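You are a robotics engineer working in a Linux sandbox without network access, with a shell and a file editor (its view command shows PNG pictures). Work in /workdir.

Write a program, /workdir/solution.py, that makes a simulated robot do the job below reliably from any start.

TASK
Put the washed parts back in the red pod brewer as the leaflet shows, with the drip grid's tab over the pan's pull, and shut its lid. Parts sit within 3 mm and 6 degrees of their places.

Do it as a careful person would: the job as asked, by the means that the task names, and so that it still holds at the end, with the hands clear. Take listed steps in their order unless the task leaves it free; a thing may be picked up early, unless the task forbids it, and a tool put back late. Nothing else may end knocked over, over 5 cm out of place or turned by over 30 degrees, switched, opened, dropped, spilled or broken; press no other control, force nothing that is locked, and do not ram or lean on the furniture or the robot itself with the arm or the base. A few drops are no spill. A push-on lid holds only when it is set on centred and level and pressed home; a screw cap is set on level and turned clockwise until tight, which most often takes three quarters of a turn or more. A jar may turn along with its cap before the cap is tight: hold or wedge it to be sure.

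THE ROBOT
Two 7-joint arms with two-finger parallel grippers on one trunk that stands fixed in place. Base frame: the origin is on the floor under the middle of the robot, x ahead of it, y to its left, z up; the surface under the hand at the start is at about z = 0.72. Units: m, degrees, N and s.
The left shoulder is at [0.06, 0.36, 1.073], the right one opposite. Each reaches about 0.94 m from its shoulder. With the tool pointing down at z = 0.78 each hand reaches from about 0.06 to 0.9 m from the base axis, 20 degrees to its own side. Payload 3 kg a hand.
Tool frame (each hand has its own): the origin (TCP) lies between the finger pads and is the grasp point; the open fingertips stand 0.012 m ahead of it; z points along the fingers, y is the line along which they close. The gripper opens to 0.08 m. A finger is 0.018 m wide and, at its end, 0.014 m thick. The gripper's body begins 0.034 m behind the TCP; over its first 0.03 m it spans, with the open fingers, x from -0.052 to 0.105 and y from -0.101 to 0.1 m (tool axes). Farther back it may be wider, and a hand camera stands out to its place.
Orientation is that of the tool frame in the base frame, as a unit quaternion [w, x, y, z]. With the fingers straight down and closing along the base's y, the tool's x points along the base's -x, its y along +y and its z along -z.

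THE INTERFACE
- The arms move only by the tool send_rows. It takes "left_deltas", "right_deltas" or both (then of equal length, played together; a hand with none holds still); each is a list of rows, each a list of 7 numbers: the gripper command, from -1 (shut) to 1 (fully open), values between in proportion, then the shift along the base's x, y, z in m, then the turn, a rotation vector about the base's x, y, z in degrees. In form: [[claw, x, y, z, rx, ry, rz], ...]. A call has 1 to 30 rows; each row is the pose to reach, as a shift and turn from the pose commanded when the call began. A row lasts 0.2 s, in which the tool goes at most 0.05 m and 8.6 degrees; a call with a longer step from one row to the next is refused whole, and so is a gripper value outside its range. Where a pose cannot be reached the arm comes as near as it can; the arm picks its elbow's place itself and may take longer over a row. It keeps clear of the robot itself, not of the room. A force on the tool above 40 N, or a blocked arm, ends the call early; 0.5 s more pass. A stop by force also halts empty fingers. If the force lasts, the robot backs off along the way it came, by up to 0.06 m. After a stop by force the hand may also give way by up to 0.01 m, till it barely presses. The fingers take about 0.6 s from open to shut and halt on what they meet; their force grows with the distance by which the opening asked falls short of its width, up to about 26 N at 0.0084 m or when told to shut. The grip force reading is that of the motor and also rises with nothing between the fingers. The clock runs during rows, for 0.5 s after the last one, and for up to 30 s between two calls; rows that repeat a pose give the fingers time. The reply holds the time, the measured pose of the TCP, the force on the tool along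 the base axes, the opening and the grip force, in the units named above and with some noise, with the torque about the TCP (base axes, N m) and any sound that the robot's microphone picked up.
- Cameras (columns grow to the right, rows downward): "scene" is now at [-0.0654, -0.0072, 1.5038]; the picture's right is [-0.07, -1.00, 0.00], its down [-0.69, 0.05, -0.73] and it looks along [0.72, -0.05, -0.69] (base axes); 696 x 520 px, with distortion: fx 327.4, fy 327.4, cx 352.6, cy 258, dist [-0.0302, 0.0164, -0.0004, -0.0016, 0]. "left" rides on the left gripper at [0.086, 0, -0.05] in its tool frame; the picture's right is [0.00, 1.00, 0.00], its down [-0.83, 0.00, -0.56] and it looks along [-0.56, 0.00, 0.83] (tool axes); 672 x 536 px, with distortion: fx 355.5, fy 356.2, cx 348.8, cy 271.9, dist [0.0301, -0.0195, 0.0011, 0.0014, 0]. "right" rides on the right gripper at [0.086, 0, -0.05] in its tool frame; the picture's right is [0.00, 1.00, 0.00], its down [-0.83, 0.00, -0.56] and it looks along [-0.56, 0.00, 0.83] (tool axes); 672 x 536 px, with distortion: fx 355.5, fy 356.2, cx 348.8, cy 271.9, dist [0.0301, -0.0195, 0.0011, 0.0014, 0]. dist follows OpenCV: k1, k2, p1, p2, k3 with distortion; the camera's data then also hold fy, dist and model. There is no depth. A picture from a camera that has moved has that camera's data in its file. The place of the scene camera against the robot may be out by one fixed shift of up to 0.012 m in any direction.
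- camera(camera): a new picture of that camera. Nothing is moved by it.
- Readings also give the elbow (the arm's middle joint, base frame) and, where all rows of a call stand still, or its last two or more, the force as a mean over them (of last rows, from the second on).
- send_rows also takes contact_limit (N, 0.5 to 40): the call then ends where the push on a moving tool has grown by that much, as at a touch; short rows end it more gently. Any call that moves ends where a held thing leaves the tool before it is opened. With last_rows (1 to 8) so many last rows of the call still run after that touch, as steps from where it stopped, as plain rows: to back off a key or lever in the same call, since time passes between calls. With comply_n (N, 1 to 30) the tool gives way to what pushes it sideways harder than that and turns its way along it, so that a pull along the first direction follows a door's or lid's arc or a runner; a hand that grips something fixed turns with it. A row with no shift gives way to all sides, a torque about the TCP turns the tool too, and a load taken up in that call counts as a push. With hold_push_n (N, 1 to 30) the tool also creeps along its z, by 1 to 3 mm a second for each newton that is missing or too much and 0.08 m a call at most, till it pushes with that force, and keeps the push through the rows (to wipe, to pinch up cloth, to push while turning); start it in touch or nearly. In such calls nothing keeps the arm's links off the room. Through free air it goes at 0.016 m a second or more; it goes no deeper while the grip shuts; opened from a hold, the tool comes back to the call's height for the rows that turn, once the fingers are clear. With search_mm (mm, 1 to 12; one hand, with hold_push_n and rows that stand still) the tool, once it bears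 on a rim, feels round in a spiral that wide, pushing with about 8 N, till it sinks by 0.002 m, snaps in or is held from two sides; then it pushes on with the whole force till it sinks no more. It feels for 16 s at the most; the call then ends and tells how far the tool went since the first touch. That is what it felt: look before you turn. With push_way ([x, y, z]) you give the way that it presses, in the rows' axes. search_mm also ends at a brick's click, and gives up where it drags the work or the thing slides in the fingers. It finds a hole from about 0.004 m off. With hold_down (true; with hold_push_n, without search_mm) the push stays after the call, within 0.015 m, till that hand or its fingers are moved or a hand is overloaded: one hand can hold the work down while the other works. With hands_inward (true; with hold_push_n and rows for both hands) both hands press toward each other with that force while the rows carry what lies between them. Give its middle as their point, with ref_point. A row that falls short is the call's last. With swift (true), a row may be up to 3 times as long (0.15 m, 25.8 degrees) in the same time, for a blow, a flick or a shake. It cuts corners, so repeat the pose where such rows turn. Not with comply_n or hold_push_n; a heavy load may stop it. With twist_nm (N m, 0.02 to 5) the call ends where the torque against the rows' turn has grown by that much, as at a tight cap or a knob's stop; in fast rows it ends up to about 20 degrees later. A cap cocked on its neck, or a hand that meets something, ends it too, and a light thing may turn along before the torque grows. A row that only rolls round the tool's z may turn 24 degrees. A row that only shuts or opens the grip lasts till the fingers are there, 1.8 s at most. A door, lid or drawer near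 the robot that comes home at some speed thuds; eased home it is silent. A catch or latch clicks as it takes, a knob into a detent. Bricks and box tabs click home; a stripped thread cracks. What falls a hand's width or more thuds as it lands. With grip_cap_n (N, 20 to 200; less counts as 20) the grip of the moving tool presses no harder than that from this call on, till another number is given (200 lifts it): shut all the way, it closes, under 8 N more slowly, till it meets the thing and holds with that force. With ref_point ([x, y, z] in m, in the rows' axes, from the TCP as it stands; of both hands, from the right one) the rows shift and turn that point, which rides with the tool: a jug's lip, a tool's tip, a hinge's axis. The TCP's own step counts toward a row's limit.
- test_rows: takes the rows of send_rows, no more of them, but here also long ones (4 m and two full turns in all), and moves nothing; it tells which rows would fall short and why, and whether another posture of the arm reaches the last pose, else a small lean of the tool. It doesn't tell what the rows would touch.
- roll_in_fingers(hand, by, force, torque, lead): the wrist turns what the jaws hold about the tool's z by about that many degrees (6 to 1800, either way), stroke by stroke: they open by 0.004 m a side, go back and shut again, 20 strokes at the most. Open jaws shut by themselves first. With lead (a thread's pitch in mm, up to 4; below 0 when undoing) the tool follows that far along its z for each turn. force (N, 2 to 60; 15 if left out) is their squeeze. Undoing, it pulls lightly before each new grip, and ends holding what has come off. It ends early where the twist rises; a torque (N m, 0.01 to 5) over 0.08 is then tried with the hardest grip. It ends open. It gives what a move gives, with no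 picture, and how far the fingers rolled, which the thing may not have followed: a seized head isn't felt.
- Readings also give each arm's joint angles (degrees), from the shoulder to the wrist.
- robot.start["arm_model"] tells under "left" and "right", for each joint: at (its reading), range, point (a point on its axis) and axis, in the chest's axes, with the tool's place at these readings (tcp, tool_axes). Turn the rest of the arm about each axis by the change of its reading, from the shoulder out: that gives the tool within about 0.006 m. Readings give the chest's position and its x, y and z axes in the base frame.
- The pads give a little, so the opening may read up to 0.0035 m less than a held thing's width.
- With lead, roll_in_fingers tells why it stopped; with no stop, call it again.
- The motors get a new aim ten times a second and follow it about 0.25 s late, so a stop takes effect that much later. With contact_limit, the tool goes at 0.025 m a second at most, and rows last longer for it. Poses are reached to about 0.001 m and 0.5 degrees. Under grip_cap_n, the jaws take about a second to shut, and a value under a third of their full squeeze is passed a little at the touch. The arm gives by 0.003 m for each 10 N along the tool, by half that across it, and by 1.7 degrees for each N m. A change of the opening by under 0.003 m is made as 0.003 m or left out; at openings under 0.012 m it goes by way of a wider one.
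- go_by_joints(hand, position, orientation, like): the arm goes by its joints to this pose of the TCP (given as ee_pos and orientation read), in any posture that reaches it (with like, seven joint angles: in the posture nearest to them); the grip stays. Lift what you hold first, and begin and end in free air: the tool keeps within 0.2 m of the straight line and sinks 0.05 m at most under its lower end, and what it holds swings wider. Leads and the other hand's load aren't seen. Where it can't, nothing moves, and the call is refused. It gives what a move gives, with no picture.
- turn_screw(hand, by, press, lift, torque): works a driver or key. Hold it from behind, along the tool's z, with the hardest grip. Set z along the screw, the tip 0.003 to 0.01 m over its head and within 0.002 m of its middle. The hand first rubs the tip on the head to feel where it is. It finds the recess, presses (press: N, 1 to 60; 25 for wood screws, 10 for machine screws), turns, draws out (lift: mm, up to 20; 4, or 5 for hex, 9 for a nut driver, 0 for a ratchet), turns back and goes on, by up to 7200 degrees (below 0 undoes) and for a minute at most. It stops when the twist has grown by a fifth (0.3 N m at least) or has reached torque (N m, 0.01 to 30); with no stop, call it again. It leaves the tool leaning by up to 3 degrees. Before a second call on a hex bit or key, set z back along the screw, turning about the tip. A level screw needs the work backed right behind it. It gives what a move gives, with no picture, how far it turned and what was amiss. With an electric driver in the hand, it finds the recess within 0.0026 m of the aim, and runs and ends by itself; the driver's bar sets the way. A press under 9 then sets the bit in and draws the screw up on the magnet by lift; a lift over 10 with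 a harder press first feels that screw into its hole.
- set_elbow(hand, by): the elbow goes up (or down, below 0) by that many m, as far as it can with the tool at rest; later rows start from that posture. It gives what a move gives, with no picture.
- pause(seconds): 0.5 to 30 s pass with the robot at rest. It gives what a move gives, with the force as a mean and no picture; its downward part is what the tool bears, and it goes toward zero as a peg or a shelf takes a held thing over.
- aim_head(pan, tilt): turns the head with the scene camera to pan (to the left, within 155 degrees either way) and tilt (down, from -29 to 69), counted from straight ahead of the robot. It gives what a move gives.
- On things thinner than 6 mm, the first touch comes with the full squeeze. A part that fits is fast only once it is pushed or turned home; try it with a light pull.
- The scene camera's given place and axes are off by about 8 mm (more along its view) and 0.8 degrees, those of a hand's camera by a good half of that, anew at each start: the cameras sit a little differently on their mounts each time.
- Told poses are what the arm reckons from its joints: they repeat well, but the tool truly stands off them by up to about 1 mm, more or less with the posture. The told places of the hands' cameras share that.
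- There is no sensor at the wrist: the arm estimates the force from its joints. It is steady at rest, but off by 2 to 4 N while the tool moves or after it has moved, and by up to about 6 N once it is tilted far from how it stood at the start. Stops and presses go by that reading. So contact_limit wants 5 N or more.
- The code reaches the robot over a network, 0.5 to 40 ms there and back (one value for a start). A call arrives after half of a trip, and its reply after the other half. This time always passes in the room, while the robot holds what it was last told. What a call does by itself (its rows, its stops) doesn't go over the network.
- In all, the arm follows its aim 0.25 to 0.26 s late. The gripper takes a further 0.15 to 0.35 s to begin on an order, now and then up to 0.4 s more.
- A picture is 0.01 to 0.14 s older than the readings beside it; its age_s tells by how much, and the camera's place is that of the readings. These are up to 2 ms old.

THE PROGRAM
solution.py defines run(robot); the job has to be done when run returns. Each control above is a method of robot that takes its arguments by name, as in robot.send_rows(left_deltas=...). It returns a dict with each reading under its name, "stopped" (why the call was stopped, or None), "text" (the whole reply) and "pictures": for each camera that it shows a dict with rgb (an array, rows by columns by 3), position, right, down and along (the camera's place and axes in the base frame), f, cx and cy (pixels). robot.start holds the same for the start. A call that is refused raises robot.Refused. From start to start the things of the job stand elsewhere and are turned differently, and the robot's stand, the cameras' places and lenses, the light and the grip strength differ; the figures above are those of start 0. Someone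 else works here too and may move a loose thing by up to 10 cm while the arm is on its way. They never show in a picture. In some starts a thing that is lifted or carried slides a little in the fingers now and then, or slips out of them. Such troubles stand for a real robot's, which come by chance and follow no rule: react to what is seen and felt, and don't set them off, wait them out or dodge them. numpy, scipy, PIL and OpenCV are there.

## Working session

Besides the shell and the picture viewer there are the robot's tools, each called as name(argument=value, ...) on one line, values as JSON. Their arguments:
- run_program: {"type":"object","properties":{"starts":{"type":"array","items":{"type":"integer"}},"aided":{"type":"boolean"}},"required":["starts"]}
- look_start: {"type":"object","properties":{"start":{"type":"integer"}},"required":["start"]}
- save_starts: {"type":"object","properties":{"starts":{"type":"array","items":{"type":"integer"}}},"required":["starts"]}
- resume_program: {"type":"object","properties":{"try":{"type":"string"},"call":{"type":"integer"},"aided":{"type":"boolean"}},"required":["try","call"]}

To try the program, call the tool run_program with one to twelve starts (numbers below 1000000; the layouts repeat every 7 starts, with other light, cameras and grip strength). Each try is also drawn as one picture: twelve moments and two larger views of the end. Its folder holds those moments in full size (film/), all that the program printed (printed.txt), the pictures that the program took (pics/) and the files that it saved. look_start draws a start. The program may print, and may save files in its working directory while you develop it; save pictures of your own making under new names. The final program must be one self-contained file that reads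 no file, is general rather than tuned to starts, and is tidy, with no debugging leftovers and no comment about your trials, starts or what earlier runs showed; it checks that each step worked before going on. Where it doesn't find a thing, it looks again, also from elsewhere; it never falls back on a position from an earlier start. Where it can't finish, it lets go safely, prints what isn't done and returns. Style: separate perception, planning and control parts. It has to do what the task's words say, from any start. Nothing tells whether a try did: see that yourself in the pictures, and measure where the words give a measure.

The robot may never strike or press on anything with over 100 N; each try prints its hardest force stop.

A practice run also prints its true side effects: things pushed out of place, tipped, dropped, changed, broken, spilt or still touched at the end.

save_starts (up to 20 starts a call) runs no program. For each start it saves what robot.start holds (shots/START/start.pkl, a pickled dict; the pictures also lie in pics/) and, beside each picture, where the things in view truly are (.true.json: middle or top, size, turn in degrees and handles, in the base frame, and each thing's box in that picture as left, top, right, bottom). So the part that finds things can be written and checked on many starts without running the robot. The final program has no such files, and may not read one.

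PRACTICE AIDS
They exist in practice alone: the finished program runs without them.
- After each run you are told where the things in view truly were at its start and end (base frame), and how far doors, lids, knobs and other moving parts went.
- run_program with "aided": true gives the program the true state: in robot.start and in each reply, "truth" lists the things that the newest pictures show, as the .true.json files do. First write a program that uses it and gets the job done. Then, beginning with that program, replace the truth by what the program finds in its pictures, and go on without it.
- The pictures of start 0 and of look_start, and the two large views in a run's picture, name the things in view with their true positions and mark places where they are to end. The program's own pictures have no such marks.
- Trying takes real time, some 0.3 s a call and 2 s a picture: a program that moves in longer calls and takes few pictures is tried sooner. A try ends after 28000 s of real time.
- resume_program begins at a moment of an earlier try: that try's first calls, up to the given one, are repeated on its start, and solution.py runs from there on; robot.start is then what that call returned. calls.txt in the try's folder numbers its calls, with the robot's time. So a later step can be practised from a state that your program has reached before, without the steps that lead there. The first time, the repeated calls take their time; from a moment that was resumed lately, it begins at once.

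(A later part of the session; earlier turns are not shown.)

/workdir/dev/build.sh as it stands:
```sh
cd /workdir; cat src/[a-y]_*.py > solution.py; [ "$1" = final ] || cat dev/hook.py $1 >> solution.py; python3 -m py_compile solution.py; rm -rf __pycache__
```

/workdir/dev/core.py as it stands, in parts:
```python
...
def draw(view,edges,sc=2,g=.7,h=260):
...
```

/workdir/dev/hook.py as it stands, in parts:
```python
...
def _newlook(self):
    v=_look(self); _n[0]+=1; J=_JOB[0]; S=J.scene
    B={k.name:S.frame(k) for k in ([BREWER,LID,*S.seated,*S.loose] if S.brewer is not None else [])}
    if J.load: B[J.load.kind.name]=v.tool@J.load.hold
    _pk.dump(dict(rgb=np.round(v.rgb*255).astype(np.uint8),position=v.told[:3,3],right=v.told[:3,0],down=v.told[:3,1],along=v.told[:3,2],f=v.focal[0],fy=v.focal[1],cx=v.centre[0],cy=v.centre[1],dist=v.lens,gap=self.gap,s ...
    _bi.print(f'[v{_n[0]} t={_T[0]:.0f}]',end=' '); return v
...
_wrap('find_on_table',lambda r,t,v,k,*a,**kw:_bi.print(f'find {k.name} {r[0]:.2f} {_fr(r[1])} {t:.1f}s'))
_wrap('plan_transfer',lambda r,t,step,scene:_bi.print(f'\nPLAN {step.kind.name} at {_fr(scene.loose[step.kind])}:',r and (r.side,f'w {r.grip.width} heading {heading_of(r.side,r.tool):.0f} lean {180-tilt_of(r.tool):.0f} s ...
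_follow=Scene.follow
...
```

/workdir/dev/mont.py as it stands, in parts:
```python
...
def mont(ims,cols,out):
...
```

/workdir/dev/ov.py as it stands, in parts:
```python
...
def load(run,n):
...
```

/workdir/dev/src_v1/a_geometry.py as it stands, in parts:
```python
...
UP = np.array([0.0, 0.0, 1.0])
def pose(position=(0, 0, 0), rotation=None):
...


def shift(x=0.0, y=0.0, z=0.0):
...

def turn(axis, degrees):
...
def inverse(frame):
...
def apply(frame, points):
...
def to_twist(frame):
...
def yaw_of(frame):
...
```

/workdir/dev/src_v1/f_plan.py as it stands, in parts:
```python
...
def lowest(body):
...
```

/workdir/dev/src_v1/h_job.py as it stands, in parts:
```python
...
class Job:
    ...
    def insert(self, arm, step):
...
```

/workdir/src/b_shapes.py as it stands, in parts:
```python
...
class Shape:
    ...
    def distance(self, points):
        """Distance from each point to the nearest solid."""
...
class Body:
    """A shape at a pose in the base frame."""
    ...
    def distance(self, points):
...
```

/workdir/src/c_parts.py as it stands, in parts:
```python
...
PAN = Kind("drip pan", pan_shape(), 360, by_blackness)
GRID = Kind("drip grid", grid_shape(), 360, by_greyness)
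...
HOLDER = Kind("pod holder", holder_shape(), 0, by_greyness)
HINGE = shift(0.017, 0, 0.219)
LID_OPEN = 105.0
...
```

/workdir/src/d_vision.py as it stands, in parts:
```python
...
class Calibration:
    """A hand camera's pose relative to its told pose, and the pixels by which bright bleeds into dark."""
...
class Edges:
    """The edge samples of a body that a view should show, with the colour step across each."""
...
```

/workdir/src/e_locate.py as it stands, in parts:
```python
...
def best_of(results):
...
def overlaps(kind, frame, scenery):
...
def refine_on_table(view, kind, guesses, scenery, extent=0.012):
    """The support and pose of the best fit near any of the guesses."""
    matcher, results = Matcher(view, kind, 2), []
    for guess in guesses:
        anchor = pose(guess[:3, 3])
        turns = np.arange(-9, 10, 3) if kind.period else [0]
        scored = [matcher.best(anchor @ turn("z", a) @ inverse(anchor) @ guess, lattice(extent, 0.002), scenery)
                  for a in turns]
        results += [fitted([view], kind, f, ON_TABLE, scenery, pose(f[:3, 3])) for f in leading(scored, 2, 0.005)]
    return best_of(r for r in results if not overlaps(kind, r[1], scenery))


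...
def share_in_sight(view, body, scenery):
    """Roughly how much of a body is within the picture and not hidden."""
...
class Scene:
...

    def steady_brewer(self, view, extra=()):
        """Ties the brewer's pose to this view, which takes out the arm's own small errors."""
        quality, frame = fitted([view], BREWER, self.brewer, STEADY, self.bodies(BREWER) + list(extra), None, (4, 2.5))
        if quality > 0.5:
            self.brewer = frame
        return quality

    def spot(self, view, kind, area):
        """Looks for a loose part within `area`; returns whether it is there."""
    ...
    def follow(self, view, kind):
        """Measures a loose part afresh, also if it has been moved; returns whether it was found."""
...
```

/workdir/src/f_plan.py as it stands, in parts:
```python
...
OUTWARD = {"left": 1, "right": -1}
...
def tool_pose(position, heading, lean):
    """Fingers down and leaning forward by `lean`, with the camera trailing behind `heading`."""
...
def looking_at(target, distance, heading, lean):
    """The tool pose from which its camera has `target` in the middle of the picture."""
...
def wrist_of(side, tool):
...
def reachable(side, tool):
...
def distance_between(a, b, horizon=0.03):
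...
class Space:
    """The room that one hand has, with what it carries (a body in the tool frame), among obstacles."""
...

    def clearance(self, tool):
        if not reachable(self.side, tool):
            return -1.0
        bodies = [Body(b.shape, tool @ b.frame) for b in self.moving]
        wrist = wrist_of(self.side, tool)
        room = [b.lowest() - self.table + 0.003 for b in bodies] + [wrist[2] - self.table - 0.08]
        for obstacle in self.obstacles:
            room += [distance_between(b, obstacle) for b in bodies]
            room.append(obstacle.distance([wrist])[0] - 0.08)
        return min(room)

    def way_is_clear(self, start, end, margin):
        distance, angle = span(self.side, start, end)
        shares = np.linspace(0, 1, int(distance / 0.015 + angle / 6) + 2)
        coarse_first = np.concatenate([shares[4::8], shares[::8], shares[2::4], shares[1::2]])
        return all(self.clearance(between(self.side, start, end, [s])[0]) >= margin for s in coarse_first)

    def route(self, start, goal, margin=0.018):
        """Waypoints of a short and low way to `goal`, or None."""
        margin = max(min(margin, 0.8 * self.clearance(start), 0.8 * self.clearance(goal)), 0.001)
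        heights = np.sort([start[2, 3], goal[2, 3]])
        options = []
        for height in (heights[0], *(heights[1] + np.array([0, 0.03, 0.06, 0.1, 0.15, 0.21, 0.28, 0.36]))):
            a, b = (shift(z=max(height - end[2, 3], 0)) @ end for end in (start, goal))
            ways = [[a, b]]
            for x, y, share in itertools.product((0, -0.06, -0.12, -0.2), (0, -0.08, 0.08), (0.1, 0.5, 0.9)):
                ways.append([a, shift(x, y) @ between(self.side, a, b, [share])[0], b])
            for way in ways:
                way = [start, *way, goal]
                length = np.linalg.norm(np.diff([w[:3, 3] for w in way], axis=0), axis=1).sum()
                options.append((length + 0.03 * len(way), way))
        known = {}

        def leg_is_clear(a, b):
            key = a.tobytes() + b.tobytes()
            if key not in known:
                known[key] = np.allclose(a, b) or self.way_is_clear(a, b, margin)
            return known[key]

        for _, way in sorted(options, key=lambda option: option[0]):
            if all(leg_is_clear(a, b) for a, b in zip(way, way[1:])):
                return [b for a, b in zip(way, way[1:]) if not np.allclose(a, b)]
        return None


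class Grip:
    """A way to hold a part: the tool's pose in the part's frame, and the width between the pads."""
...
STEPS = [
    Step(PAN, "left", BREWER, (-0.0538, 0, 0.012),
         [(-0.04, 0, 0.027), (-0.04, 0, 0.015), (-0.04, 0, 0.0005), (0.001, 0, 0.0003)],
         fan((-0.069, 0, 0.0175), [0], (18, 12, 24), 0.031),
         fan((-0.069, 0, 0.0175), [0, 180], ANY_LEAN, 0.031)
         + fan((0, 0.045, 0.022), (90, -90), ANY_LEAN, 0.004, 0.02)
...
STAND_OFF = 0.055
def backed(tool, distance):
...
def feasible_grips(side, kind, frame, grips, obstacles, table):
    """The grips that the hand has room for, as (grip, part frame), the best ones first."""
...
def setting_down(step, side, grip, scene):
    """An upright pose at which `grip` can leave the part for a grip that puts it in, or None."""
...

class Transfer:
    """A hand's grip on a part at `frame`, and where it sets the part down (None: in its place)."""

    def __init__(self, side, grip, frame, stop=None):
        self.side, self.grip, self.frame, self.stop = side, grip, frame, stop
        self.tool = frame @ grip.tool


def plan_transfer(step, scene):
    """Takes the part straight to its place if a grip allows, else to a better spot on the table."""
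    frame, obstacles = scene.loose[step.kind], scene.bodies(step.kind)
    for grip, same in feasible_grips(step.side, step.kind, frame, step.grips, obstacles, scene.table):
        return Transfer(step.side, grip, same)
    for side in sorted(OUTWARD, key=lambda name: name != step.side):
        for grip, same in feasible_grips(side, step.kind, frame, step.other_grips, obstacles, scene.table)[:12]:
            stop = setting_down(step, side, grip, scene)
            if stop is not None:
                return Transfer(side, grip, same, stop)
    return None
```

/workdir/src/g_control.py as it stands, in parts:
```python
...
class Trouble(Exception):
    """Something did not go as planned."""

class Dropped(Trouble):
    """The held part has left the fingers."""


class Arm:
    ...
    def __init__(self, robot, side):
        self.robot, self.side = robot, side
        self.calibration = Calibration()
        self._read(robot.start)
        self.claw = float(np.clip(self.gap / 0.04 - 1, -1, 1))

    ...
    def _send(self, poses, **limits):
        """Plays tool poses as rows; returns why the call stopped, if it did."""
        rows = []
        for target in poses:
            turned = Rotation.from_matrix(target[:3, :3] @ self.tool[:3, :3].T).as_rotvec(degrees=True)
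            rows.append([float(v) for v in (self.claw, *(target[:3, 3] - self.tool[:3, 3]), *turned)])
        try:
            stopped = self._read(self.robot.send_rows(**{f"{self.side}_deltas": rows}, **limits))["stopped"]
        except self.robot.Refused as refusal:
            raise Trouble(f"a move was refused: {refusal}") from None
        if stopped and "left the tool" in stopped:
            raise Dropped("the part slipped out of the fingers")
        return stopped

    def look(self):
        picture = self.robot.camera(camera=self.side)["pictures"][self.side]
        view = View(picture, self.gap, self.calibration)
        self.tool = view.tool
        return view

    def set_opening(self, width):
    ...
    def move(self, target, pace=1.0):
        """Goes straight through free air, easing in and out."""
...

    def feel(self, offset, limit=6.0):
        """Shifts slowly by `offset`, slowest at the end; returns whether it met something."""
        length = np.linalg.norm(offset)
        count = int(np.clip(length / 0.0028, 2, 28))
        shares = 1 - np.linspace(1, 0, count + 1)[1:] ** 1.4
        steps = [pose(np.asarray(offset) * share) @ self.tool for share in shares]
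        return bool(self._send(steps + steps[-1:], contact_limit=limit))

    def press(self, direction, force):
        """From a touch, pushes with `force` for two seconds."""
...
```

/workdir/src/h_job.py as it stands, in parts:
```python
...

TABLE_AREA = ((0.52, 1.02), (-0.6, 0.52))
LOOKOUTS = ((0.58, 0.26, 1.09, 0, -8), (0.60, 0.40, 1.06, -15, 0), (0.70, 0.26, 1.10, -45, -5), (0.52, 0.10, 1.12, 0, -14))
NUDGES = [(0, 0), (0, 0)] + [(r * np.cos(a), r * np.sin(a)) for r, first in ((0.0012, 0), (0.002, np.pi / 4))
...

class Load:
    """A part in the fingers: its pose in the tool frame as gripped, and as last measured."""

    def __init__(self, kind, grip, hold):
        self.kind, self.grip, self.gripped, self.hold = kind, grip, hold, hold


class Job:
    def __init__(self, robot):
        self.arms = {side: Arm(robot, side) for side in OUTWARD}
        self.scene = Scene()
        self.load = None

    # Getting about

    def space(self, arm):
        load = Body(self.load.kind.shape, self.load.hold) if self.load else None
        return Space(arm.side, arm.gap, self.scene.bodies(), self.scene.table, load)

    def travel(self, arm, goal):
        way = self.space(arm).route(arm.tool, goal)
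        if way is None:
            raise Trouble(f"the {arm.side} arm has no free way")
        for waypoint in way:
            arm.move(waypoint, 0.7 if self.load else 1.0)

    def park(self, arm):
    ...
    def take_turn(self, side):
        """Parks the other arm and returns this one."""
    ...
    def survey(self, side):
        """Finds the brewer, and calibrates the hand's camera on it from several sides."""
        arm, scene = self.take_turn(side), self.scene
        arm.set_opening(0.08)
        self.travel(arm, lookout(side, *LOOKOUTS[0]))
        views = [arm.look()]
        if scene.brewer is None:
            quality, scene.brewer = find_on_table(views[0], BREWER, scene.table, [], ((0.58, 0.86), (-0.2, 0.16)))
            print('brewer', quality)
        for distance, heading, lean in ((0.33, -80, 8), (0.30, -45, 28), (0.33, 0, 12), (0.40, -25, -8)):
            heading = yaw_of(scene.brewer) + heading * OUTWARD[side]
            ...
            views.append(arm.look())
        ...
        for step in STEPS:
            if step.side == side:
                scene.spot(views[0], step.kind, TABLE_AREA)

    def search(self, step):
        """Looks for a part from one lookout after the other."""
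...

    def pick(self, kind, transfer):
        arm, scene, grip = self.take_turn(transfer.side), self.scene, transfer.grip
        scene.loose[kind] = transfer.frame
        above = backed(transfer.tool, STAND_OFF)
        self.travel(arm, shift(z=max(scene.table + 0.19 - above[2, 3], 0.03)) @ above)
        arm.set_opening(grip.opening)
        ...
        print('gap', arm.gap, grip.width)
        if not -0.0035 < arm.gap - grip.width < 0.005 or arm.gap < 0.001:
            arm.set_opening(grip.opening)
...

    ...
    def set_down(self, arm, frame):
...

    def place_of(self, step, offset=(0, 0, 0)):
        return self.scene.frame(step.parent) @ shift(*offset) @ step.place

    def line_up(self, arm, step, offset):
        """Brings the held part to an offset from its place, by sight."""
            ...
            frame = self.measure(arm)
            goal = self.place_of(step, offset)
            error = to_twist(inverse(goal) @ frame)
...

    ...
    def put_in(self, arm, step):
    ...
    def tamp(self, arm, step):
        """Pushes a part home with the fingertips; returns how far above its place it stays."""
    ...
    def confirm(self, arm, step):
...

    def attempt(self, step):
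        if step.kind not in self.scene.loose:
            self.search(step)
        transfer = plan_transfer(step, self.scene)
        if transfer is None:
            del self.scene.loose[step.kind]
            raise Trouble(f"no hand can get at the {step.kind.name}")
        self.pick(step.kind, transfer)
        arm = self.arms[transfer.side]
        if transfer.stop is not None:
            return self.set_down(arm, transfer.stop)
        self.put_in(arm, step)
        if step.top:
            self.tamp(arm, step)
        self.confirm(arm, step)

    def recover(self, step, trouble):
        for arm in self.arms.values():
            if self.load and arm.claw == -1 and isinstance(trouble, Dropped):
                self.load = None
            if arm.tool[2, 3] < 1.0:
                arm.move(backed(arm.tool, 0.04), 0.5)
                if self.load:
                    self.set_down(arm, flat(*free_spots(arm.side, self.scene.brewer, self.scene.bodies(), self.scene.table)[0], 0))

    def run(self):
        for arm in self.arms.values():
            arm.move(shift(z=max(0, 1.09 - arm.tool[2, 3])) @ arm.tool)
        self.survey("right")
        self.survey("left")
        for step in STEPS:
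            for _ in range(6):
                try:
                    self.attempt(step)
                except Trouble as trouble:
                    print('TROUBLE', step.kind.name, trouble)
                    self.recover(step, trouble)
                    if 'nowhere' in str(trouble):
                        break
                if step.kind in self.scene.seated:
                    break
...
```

```bash
cd /workdir && python3 - <<'E'
p='src/e_locate.py'; s=open(p).read()
s=s.replace('''    return best_of(r for r in results if not overlaps(kind, r[1], scenery))
''','''    return best_of((quality * min(1.0, share_in_sight(view, Body(kind.shape, frame), scenery) / 0.6), frame)
                   for quality, frame in results if not overlaps(kind, frame, scenery))
''')
s=s.replace('''    def steady_brewer(''','''    def place(self, step, offset=(0, 0, 0)):
        return self.frame(step.parent) @ shift(*offset) @ step.place

    def steady_brewer(''')
open(p,'w').write(s)

p='src/f_plan.py'; s=open(p).read()
a=s.index('    def clearance(self'); b=s.index('    def way_is_clear')
s=s[:a]+'''    def room(self, tool):
        """The distance from the obstacles."""
        bodies = [Body(b.shape, tool @ b.frame) for b in self.moving]
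        wrist = wrist_of(self.side, tool)
        return min([distance_between(b, obstacle) for b in bodies for obstacle in self.obstacles]
                   + [obstacle.distance([wrist])[0] - 0.08 for obstacle in self.obstacles], default=0.03)

    def clearance(self, tool):
        """The distance from the obstacles and the table; below zero out of reach."""
        if not reachable(self.side, tool):
            return -1.0
        height = min(Body(b.shape, tool @ b.frame).lowest() + 0.003 for b in self.moving)
        height = min(height, wrist_of(self.side, tool)[2] - 0.08) - self.table
        return min(height, self.room(tool)) if height > 0 else height

'''+s[b:]
s=s.replace('''    def route(self, start, goal, margin=0.018):
        """Waypoints of a short and low way to `goal`, or None."""
        margin = max(min(margin, 0.8 * self.clearance(start), 0.8 * self.clearance(goal)), 0.001)
        heights = np.sort([start[2, 3], goal[2, 3]])
        options = []
        for height in (heights[0], *(heights[1] + np.array([0, 0.03, 0.06, 0.1, 0.15, 0.21, 0.28, 0.36]))):
''','''    def route(self, start, goal, floor=0.0):
        """Waypoints of a short way to `goal` that crosses the table no lower than `floor`, or None."""
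        margin = max(min(0.018, 0.8 * self.clearance(start), 0.8 * self.clearance(goal)), 0.001)
        heights = np.maximum(np.sort([start[2, 3], goal[2, 3]]), floor)
        options = []
        for height in (heights[0], *(heights[1] + np.array([0, 0.03, 0.06, 0.1, 0.15, 0.21, 0.28, 0.36]))):
''')
a=s.index('class Transfer:')
s=s[:a]+'''class Transfer:
    """A hand's grip on a part at `frame`, and where it sets the part down (None: in its place)."""

    def __init__(self, kind, side, grip, frame, stop=None):
        self.kind, self.side, self.grip, self.frame, self.stop = kind, side, grip, frame, stop
        self.tool = frame @ grip.tool


def plan_setting_aside(step, scene):
    frame, obstacles = scene.loose[step.kind], scene.bodies(step.kind)
    for side in sorted(OUTWARD, key=lambda name: name != step.side):
        for grip, same in feasible_grips(side, step.kind, frame, step.other_grips, obstacles, scene.table)[:12]:
            stop = setting_down(step, side, grip, scene)
            if stop is not None:
                return Transfer(step.kind, side, grip, same, stop)
    return None


def plan_clearing(scene, step, grip, frames):
    """Sets aside a loose part that the hand would meet with the step's part at any of `frames`."""
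    tools = [backed(frame @ grip.tool, distance) for frame in frames for distance in (0, STAND_OFF / 2, STAND_OFF)]
    for other in STEPS:
        if other is not step and other.kind in scene.loose:
            obstacle = Body(other.kind.shape, scene.loose[other.kind])
            space = Space(step.side, grip.opening, [obstacle], scene.table, Body(step.kind.shape, inverse(grip.tool)))
            if min(space.room(tool) for tool in tools) < 0.004:
                return plan_setting_aside(other, scene)
    return None


def plan_transfer(step, scene):
    """The next move for a step: to clear its way, to put its part in, or to get a better grip on it."""
    clearing = plan_clearing(scene, step, step.grips[0], [scene.place(step, offset) for offset in step.way])
    if clearing:
        return clearing
    kind, frame = step.kind, scene.loose[step.kind]
    for grip, same in feasible_grips(step.side, kind, frame, step.grips, scene.bodies(kind), scene.table):
        return Transfer(kind, step.side, grip, same)
    aside = plan_setting_aside(step, scene)
    if aside:
        return aside
    fixed = scene.bodies(*scene.loose)
    options = feasible_grips(step.side, kind, frame, step.grips + step.other_grips, fixed, scene.table)
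    return next(filter(None, (plan_clearing(scene, step, grip, [same]) for grip, same in options)), None)


def lid_tool(scene, angle):
    """The tool pose that holds the lid's handle by its sides, with the lid open by `angle`."""
    handle = apply(HINGE @ turn("y", angle), (-0.111, 0, 0.001))
    return scene.brewer @ tool_pose(handle, 0, np.interp(angle, (0, LID_OPEN), (45, 15)))


'''
s=s.replace("(0, 0, 0.026)","(0, 0, 0.026)")
open(p,'w').write(s)

p='src/g_control.py'; s=open(p).read()
s=s.replace('''class Dropped(Trouble):
    """The held part has left the fingers."""
''','''class Load:
    """A part in the fingers: its pose in the tool frame as gripped, and as last measured."""

    def __init__(self, kind, grip, hold):
        self.kind, self.grip, self.gripped, self.hold = kind, grip, hold, hold
''')
s=s.replace('''        self.calibration = Calibration()
''','''        self.calibration, self.load = Calibration(), None
''')
s=s.replace('''        if stopped and "left the tool" in stopped:
            raise Dropped("the part slipped out of the fingers")
''','''        if self.load and ("left the tool" in (stopped or "") or not self.holds(self.load.grip.width)):
            name, self.load = self.load.kind.name, None
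            raise Trouble(f"the {name} slipped out of the fingers")
''')
s=s.replace('''    def look(self):''','''    def holds(self, width):
        return max(width - 0.004, 0.001) < self.gap < width + 0.006

    def look(self):''')
s=s.replace('''    def feel(self''','''    def follow(self, poses, limit):
        """Goes slowly through poses that lie close together; returns whether it met something."""
        return bool(self._send(list(poses) + [poses[-1]], contact_limit=limit))

    def feel(self''')
s=s.replace('''        steps = [pose(np.asarray(offset) * share) @ self.tool for share in shares]
        return bool(self._send(steps + steps[-1:], contact_limit=limit))
''','''        return self.follow([pose(np.asarray(offset) * share) @ self.tool for share in shares], limit)
''')
open(p,'w').write(s)

p='src/h_job.py'; s=open(p).read()
s=s.replace("TABLE_AREA = ((0.52, 1.02), (-0.6, 0.52))\n","")
a=s.index('class Load:'); b=s.index('class Job:')
s=s[:a]+s[b:]
s=s.replace("        self.load = None\n\n    # Getting","\n    # Getting")
s=s.replace("self.load","arm.load").replace("self.place_of(","self.scene.place(")
a=s.index('    def place_of'); b=s.index('    def line_up'); s=s[:a]+s[b:]
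s=s.replace('''        way = self.space(arm).route(arm.tool, goal)
        if way is None:
''','''        """An empty hand crosses the table above the tallest part, wherever that may be by now."""
        space = self.space(arm)
        if space.clearance(arm.tool) < 0.002:
            ways_out = [backed(arm.tool, 0.025), shift(z=0.025) @ arm.tool, shift(x=-0.025, z=0.005) @ arm.tool]
            arm.move(max(ways_out, key=space.clearance), 0.4)
        low = arm.load or np.linalg.norm((goal - arm.tool)[:2, 3]) < 0.04
        way = space.route(arm.tool, goal, 0.0 if low else self.scene.table + CROSSING)
        if way is None:
''')
s=s.replace("scene.table + 0.19 - above","scene.table + CROSSING - above")
s=s.replace("LOOKOUTS = (","CROSSING = 0.19\nLOOKOUTS = (")
s=s.replace('''    def pick(self, kind, transfer):
        arm, scene, grip = self.take_turn(transfer.side), self.scene, transfer.grip
''','''    def pick(self, arm, transfer):
        scene, kind, grip = self.scene, transfer.kind, transfer.grip
''')
s=s.replace("if not -0.0035 < arm.gap - grip.width < 0.005 or arm.gap < 0.001:","if not arm.holds(grip.width):")
s=s.replace("scene.spot(views[0], step.kind, TABLE_AREA)","scene.spot(views[0], step.kind, (TABLE_AREA[0], sorted((0.0, 0.52 * OUTWARD[side]))))")
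a=s.index('    def attempt')
s=s[:a]+'''    def attempt(self, step):
        if step.kind not in self.scene.loose:
            self.search(step)
        transfer = plan_transfer(step, self.scene)
        if transfer is None:
            del self.scene.loose[step.kind]
            raise Trouble(f"no hand can get at the {step.kind.name}")
        arm = self.take_turn(transfer.side)
        self.pick(arm, transfer)
        if transfer.stop is not None:
            return self.set_down(arm, transfer.stop)
        self.put_in(arm, step)
        if step.top:
            self.tamp(arm, step)
        self.confirm(arm, step)

    def empty_hands(self):
        for arm in self.arms.values():
            if arm.load:
                step = next(s for s in STEPS if s.kind is arm.load.kind)
                stop = setting_down(step, arm.side, Grip(inverse(arm.load.hold), arm.load.grip.width, 0.016), self.scene)
                if stop is None:
                    raise Trouble("no room")
                self.set_down(arm, stop)

    def shut_lid(self):
        arm, scene = self.take_turn("left"), self.scene
        tool = lid_tool(scene, scene.lid)
        self.travel(arm, backed(tool, 0.04))
        arm.set_opening(0.06)
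        arm.look()
        arm.move(backed(tool, 0.025))
        print('met', arm.feel(tool[:3, 3] - arm.tool[:3, 3]))
        arm.set_opening(0)
        print('lid gap', arm.gap, arm.force)
        arm.look()
        for a, b in ((105, 90), (90, 70), (70, 45), (45, 20), (20, 10), (10, 5), (5, 2), (2, 0)):
            met = arm.follow([lid_tool(scene, x) for x in np.linspace(a, b, int((a - b) / 2) + 2)[1:]], 25)
            print('lid', b, met, arm.force, arm.gap, np.round(to_twist(inverse(lid_tool(scene, b)) @ arm.tool) * F, 1))
        arm.look()
        for force in (10, 20, 30):
            arm.press(-UP, force)
            print('lid press', force, arm.force, np.round((arm.tool - lid_tool(scene, 0))[:3, 3] * 1e3, 1))
        arm.set_opening(0.06)
        arm.move(backed(arm.tool, 0.05))
        scene.lid = 0
        arm.look()
        self.travel(arm, looking_at(apply(scene.brewer, (-0.04, 0, 0.2)), 0.22, yaw_of(scene.brewer) - 80, 30))
        arm.look()

    def run(self):
        for arm in self.arms.values():
            arm.move(shift(z=max(0, 1.09 - arm.tool[2, 3])) @ arm.tool)
        self.survey("right")
        self.survey("left")
        for step in STEPS:
            for _ in range(7):
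                try:
                    self.empty_hands()
                    self.attempt(step)
                except Trouble as trouble:
                    print('TROUBLE', step.kind.name, trouble)
                    if 'nowhere' in str(trouble):
                        break
                if step.kind in self.scene.seated:
                    break
            if step.kind not in self.scene.seated:
                break
        else:
            self.shut_lid()
        for arm in self.arms.values():
            self.park(arm)


def run(robot):
    Job(robot).run()


'''
open(p,'w').write(s)
p='dev/hook.py'; s=open(p).read()
s=s.replace("if J.load: B[J.load.kind.name]=v.tool@J.load.hold","if self.load: B[self.load.kind.name]=v.tool@self.load.hold").replace("load=J.load and J.load.kind.name","load=self.load and self.load.kind.name").replace("r and (r.side,","r and (r.kind.name,r.side,")
open(p,'w').write(s)
E
bash dev/build.sh; cat > dev/last.sh <<'E'
cd /workdir; n=$(ls runs | tail -1 | cut -c1-3); for d in runs/${n}_*; do echo "=== $d"; cat $d/printed.txt | cut -c1-${1:-200}; done
E
```

```text
(no output)
```

run_program(starts=[0], aided=true)

```text
start 0: the program ran to its end; ended at 154 s after 78 calls; force stops 0; side effects: pb grid is still touched; picture: runs/011_start0/film.png
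truly, at the start (base frame, m): red pod brewer middle [0.713, -0.042, 0.833], turned -75.0 degrees; pod holder middle [0.706, 0.12, 0.752], turned -86.0 degrees; slim water tank middle [0.731, -0.411, 0.8], turned -80.0 degrees; water filter middle [0.627, -0.216, 0.793], turned -94.0 degrees; tank cover middle [0.784, -0.245, 0.733], turned 18.0 degrees; black drip pan middle [0.634, 0.218, 0.733], turned -91.0 degrees; drip grid middle [0.854, 0.172, 0.73], turned -89.0 degrees; red pod brewer lid middle [0.733, 0.0, 0.992], turned to 105.0 degrees (shut 0.0, open 105.0)
truly, at the end (base frame, m): red pod brewer middle [0.713, -0.042, 0.833], turned -75.0 degrees; pod holder middle [0.706, 0.12, 0.752], turned -86.0 degrees; slim water tank middle [0.731, -0.411, 0.8], turned -80.0 degrees; water filter middle [0.627, -0.216, 0.793], turned -94.0 degrees; tank cover middle [0.784, -0.245, 0.733], turned 18.0 degrees; black drip pan middle [0.64, -0.025, 0.745], turned -75.0 degrees; drip grid middle [0.474, 0.38, 1.048], turned -120.0 degrees
truly, parts that move: red pod brewer lid turns from 0 (shut) to 105 (open) degrees: 105 at the start, 105 to 105 on the way, 105 at the end
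7205) yaw -1.2 tilt 0: ('drip pan', 'left', 'w 0.031 heading -1 lean 18 stop', None) 0.1s
[v11 t=65] follow drip pan True 1.00 [ 0.1 -0.1 -0.  -0. ]
[v12 t=67] follow drip pan True 0.90 [-0.2  0.3  0.3  0.1]
gap 0.032 0.031
[v13 t=74] held 0.61 0.61 brewer 0.12 hold [-0.5  0.7 -0.9  0.2  0.1 -0.6] at [  0.9 232.8  20.5  -0.1   0.2 -15.2]
[v14 t=81] held 0.48 0.48 brewer 0.16 hold [-0.3  0.6 -0.8  0.1  0.1 -0.4] at [-94.6  -0.9  38.4   0.1   0.   -0.6]
[v15 t=83] held 0.48 0.48 brewer 0.1 hold [-0.4  0.7 -0.8  0.1  0.1 -0.4] at [-93.6  -0.4  27.1   0.1   0.2   0.4]
[v16 t=85] held 0.55 0.55 brewer 0.1 hold [-0.4  0.7 -0.8  0.1  0.2 -0.4] at [-93.4   0.6  26.6   0.1   0.2   0.4]
[v17 t=86] held 0.52 0.52 brewer 0.07 hold [-0.4  0.7 -0.8  0.1  0.2 -0.4] at [-93.8  -0.3  26.4   0.1   0.2   0.4]
[v18 t=88] held 0.63 0.63 brewer 0.0 hold [-0.6  0.7 -0.9  0.2  0.2 -0.6] at [-93.6   0.5  13.4   0.    0.2   0.6]
stage [-40.    0.    0.5] False [-1.1  1.2 -0.3] [-39.8   0.5   1.4   0.    0.2   0.6]
[v19 t=92] held 0.35 0.35 brewer 0.13 hold [-0.6  0.7 -0.9  0.2  0.2 -0.6] at [-54.   -0.1  12.8  -0.    0.2   0.7]
stage [1.  0.  0.3] False [-4.6  2.9  1.1] [-0.2 -0.1  0.8 -0.   0.2  0.7]
[v20 t=96] placed drip pan 0.92 [ 0.3 -0.2  0.5  0.4  0.1  1. ]
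   flat 0.88 [ 0.8 -0.4  0.1  0.   0.   0.3]

PLAN drip grid at (0.8550,0.1718,0.7207) yaw 0.6 tilt 0: ('drip grid', 'left', 'w 0.005 heading -89 lean 15 stop', '(0.7047,0.2923,0.7205) yaw 0.0 tilt 0') 0.3s
[v21 t=108] follow drip grid True 0.88 [ 0.4 -0.4 -0.3  0.1]
[v22 t=110] find pod holder 0.19 (0.6968,0.1799,0.7205) yaw 0.8 tilt 0 0.4s
follow pod holder False 0.00 [0. 0. 0. 0.]
find drip grid 0.88 (0.8644,0.2336,0.7205) yaw -4.3 tilt 0 1.5s
follow drip grid True 0.88 [ 9.7 62.1  0.1 -4.9]
TROUBLE drip grid the drip grid has been moved

PLAN drip grid at (0.8644,0.2336,0.7205) yaw -4.3 tilt 0: ('drip grid', 'left', 'w 0.032 heading -4 lean 28 stop', None) 0.1s
[v23 t=121] follow drip grid True 0.88 [-1.9  0.6  0.3 -0. ]
[v24 t=123] follow drip grid True 0.78 [-2.2  0.3  0.2 -0. ]
gap 0.0317 0.032
[v25 t=130] held 0.29 0.29 brewer 0.0 hold [ 0.2 -0.  -0.6 -0.1  0.3  0. ] at [210.9 195.5  20.3   0.1   0.  -18.9]
[v26 t=141] held 0.4 0.52 brewer 0.44 hold [-6.9 -0.2  4.5 -0.1  8.   0.1] at [-62.2  -1.4  45.7   0.1   7.8   0.1]
TROUBLE drip grid the drip grid has turned too far in the fingers
TROUBLE drip grid no room
TROUBLE drip grid no room
TROUBLE drip grid no room
TROUBLE drip grid no room
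TROUBLE drip grid no room
```

```bash
bash /workdir/dev/last.sh
```

```text
=== runs/011_start0
[v1 t=8] find brewer 0.55 (0.7073,-0.0060,0.7206) yaw 13.7 tilt 0 1.9s
brewer 0.5513513513513514
[v2 t=16] [v3 t=19] [v4 t=22] [v5 t=25] calib [0.86, 0.91, 0.84, 0.96, 0.97] [ 1.76 -2.9   3.48 -0.33 -0.27 -0.4 ] 0.18
find water tank 1.00 (0.7308,-0.4121,0.7209) yaw 8.9 tilt 0 1.8s
find water filter 1.00 (0.6271,-0.2170,0.7207) yaw 0.0 tilt 0 0.5s
find tank cover 1.00 (0.7840,-0.2468,0.7208) yaw -72.5 tilt 0 1.3s
[v6 t=37] [v7 t=42] [v8 t=45] [v9 t=49] [v10 t=51] calib [0.92, 0.97, 0.95, 0.95, 0.95] [ 5.83 -3.02 -0.66 -0.39 -0.16 -0.29] 0.15
find drip pan 0.98 (0.6471,0.2177,0.7205) yaw -1.2 tilt 0 2.8s
find drip grid 0.96 (0.8550,0.1718,0.7207) yaw 0.6 tilt 0 4.5s
find pod holder 1.00 (0.7072,0.1203,0.7204) yaw -0.3 tilt 0 0.5s

PLAN drip pan at (0.6471,0.2177,0.7205) yaw -1.2 tilt 0: ('drip pan', 'left', 'w 0.031 heading -1 lean 18 stop', None) 0.1s
[v11 t=65] follow drip pan True 1.00 [ 0.1 -0.1 -0.  -0. ]
[v12 t=67] follow drip pan True 0.90 [-0.2  0.3  0.3  0.1]
gap 0.032 0.031
[v13 t=74] held 0.61 0.61 brewer 0.12 hold [-0.5  0.7 -0.9  0.2  0.1 -0.6] at [  0.9 232.8  20.5  -0.1   0.2 -15.2]
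[v14 t=81] held 0.48 0.48 brewer 0.16 hold [-0.3  0.6 -0.8  0.1  0.1 -0.4] at [-94.6  -0.9  38.4   0.1   0.   -0.6]
[v15 t=83] held 0.48 0.48 brewer 0.1 hold [-0.4  0.7 -0.8  0.1  0.1 -0.4] at [-93.6  -0.4  27.1   0.1   0.2   0.4]
[v16 t=85] held 0.55 0.55 brewer 0.1 hold [-0.4  0.7 -0.8  0.1  0.2 -0.4] at [-93.4   0.6  26.6   0.1   0.2   0.4]
[v17 t=86] held 0.52 0.52 brewer 0.07 hold [-0.4  0.7 -0.8  0.1  0.2 -0.4] at [-93.8  -0.3  26.4   0.1   0.2   0.4]
[v18 t=88] held 0.63 0.63 brewer 0.0 hold [-0.6  0.7 -0.9  0.2  0.2 -0.6] at [-93.6   0.5  13.4   0.    0.2   0.6]
stage [-40.    0.    0.5] False [-1.1  1.2 -0.3] [-39.8   0.5   1.4   0.    0.2   0.6]
[v19 t=92] held 0.35 0.35 brewer 0.13 hold [-0.6  0.7 -0.9  0.2  0.2 -0.6] at [-54.   -0.1  12.8  -0.    0.2   0.7]
stage [1.  0.  0.3] False [-4.6  2.9  1.1] [-0.2 -0.1  0.8 -0.   0.2  0.7]
[v20 t=96] placed drip pan 0.92 [ 0.3 -0.2  0.5  0.4  0.1  1. ]
   flat 0.88 [ 0.8 -0.4  0.1  0.   0.   0.3]

PLAN drip grid at (0.8550,0.1718,0.7207) yaw 0.6 tilt 0: ('drip grid', 'left', 'w 0.005 heading -89 lean 15 stop', '(0.7047,0.2923,0.7205) yaw 0.0 tilt 0') 0.3s
[v21 t=108] follow drip grid True 0.88 [ 0.4 -0.4 -0.3  0.1]
[v22 t=110] find pod holder 0.19 (0.6968,0.1799,0.7205) yaw 0.8 tilt 0 0.4s
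follow pod holder False 0.00 [0. 0. 0. 0.]
find drip grid 0.88 (0.8644,0.2336,0.7205) yaw -4.3 tilt 0 1.5s
follow drip grid True 0.88 [ 9.7 62.1  0.1 -4.9]
TROUBLE drip grid the drip grid has been moved

PLAN drip grid at (0.8644,0.2336,0.7205) yaw -4.3 tilt 0: ('drip grid', 'left', 'w 0.032 heading -4 lean 28 stop', None) 0.1s
[v23 t=121] follow drip grid True 0.88 [-1.9  0.6  0.3 -0. ]
[v24 t=123] follow drip grid True 0.78 [-2.2  0.3  0.2 -0. ]
gap 0.0317 0.032
[v25 t=130] held 0.29 0.29 brewer 0.0 hold [ 0.2 -0.  -0.6 -0.1  0.3  0. ] at [210.9 195.5  20.3   0.1   0.  -18.9]
[v26 t=141] held 0.4 0.52 brewer 0.44 hold [-6.9 -0.2  4.5 -0.1  8.   0.1] at [-62.2  -1.4  45.7   0.1   7.8   0.1]
TROUBLE drip grid the drip grid has turned too far in the fingers
TROUBLE drip grid no room
TROUBLE drip grid no room
TROUBLE drip grid no room
TROUBLE drip grid no room
TROUBLE drip grid no room
```

```bash
cd /workdir && cat >> dev/ov.py <<'E'
def crop(v,es,sc=2,g=.7,pad=25):
    im=draw(v,es,sc,g,0); P=(np.array(v.rgb.shape[1::-1])-1-np.vstack([e.pixel for e in es]))*sc
    if not len(P): return im[::2,::2].copy()
    x0,y0=np.maximum(P.min(0)-pad*sc,0).astype(int); x1,y1=(P.max(0)+pad*sc).astype(int)
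    return im[y0:y1,x0:x1].copy()
def over(run,n,kind,sc=2,g=.7,frame=None,pad=25):
    v=load(run,n); b=v.bodies[kind] if frame is None else Body(kind.shape,frame)
    e=Edges(v,b,[x for k,x in v.bodies.items() if k is not kind]).search(2.5)
    im=crop(v,[e],sc,g,pad); cv2.putText(im,f'{n} {kind.name}',(3,14),0,.5,(255,0,0),1); return im
E
python3 - <<'E'
import sys; sys.path.insert(0,'/workdir/dev')
from ov import *
run='/workdir/runs/011_start0'
mont([over(run,16,PAN),over(run,22,HOLDER,1,pad=120),over(run,24,GRID,2),over(run,25,GRID),over(run,26,GRID),over(run,21,GRID,3)],2,'/workdir/dev/m.png')
E
```

```text
(no output)
```

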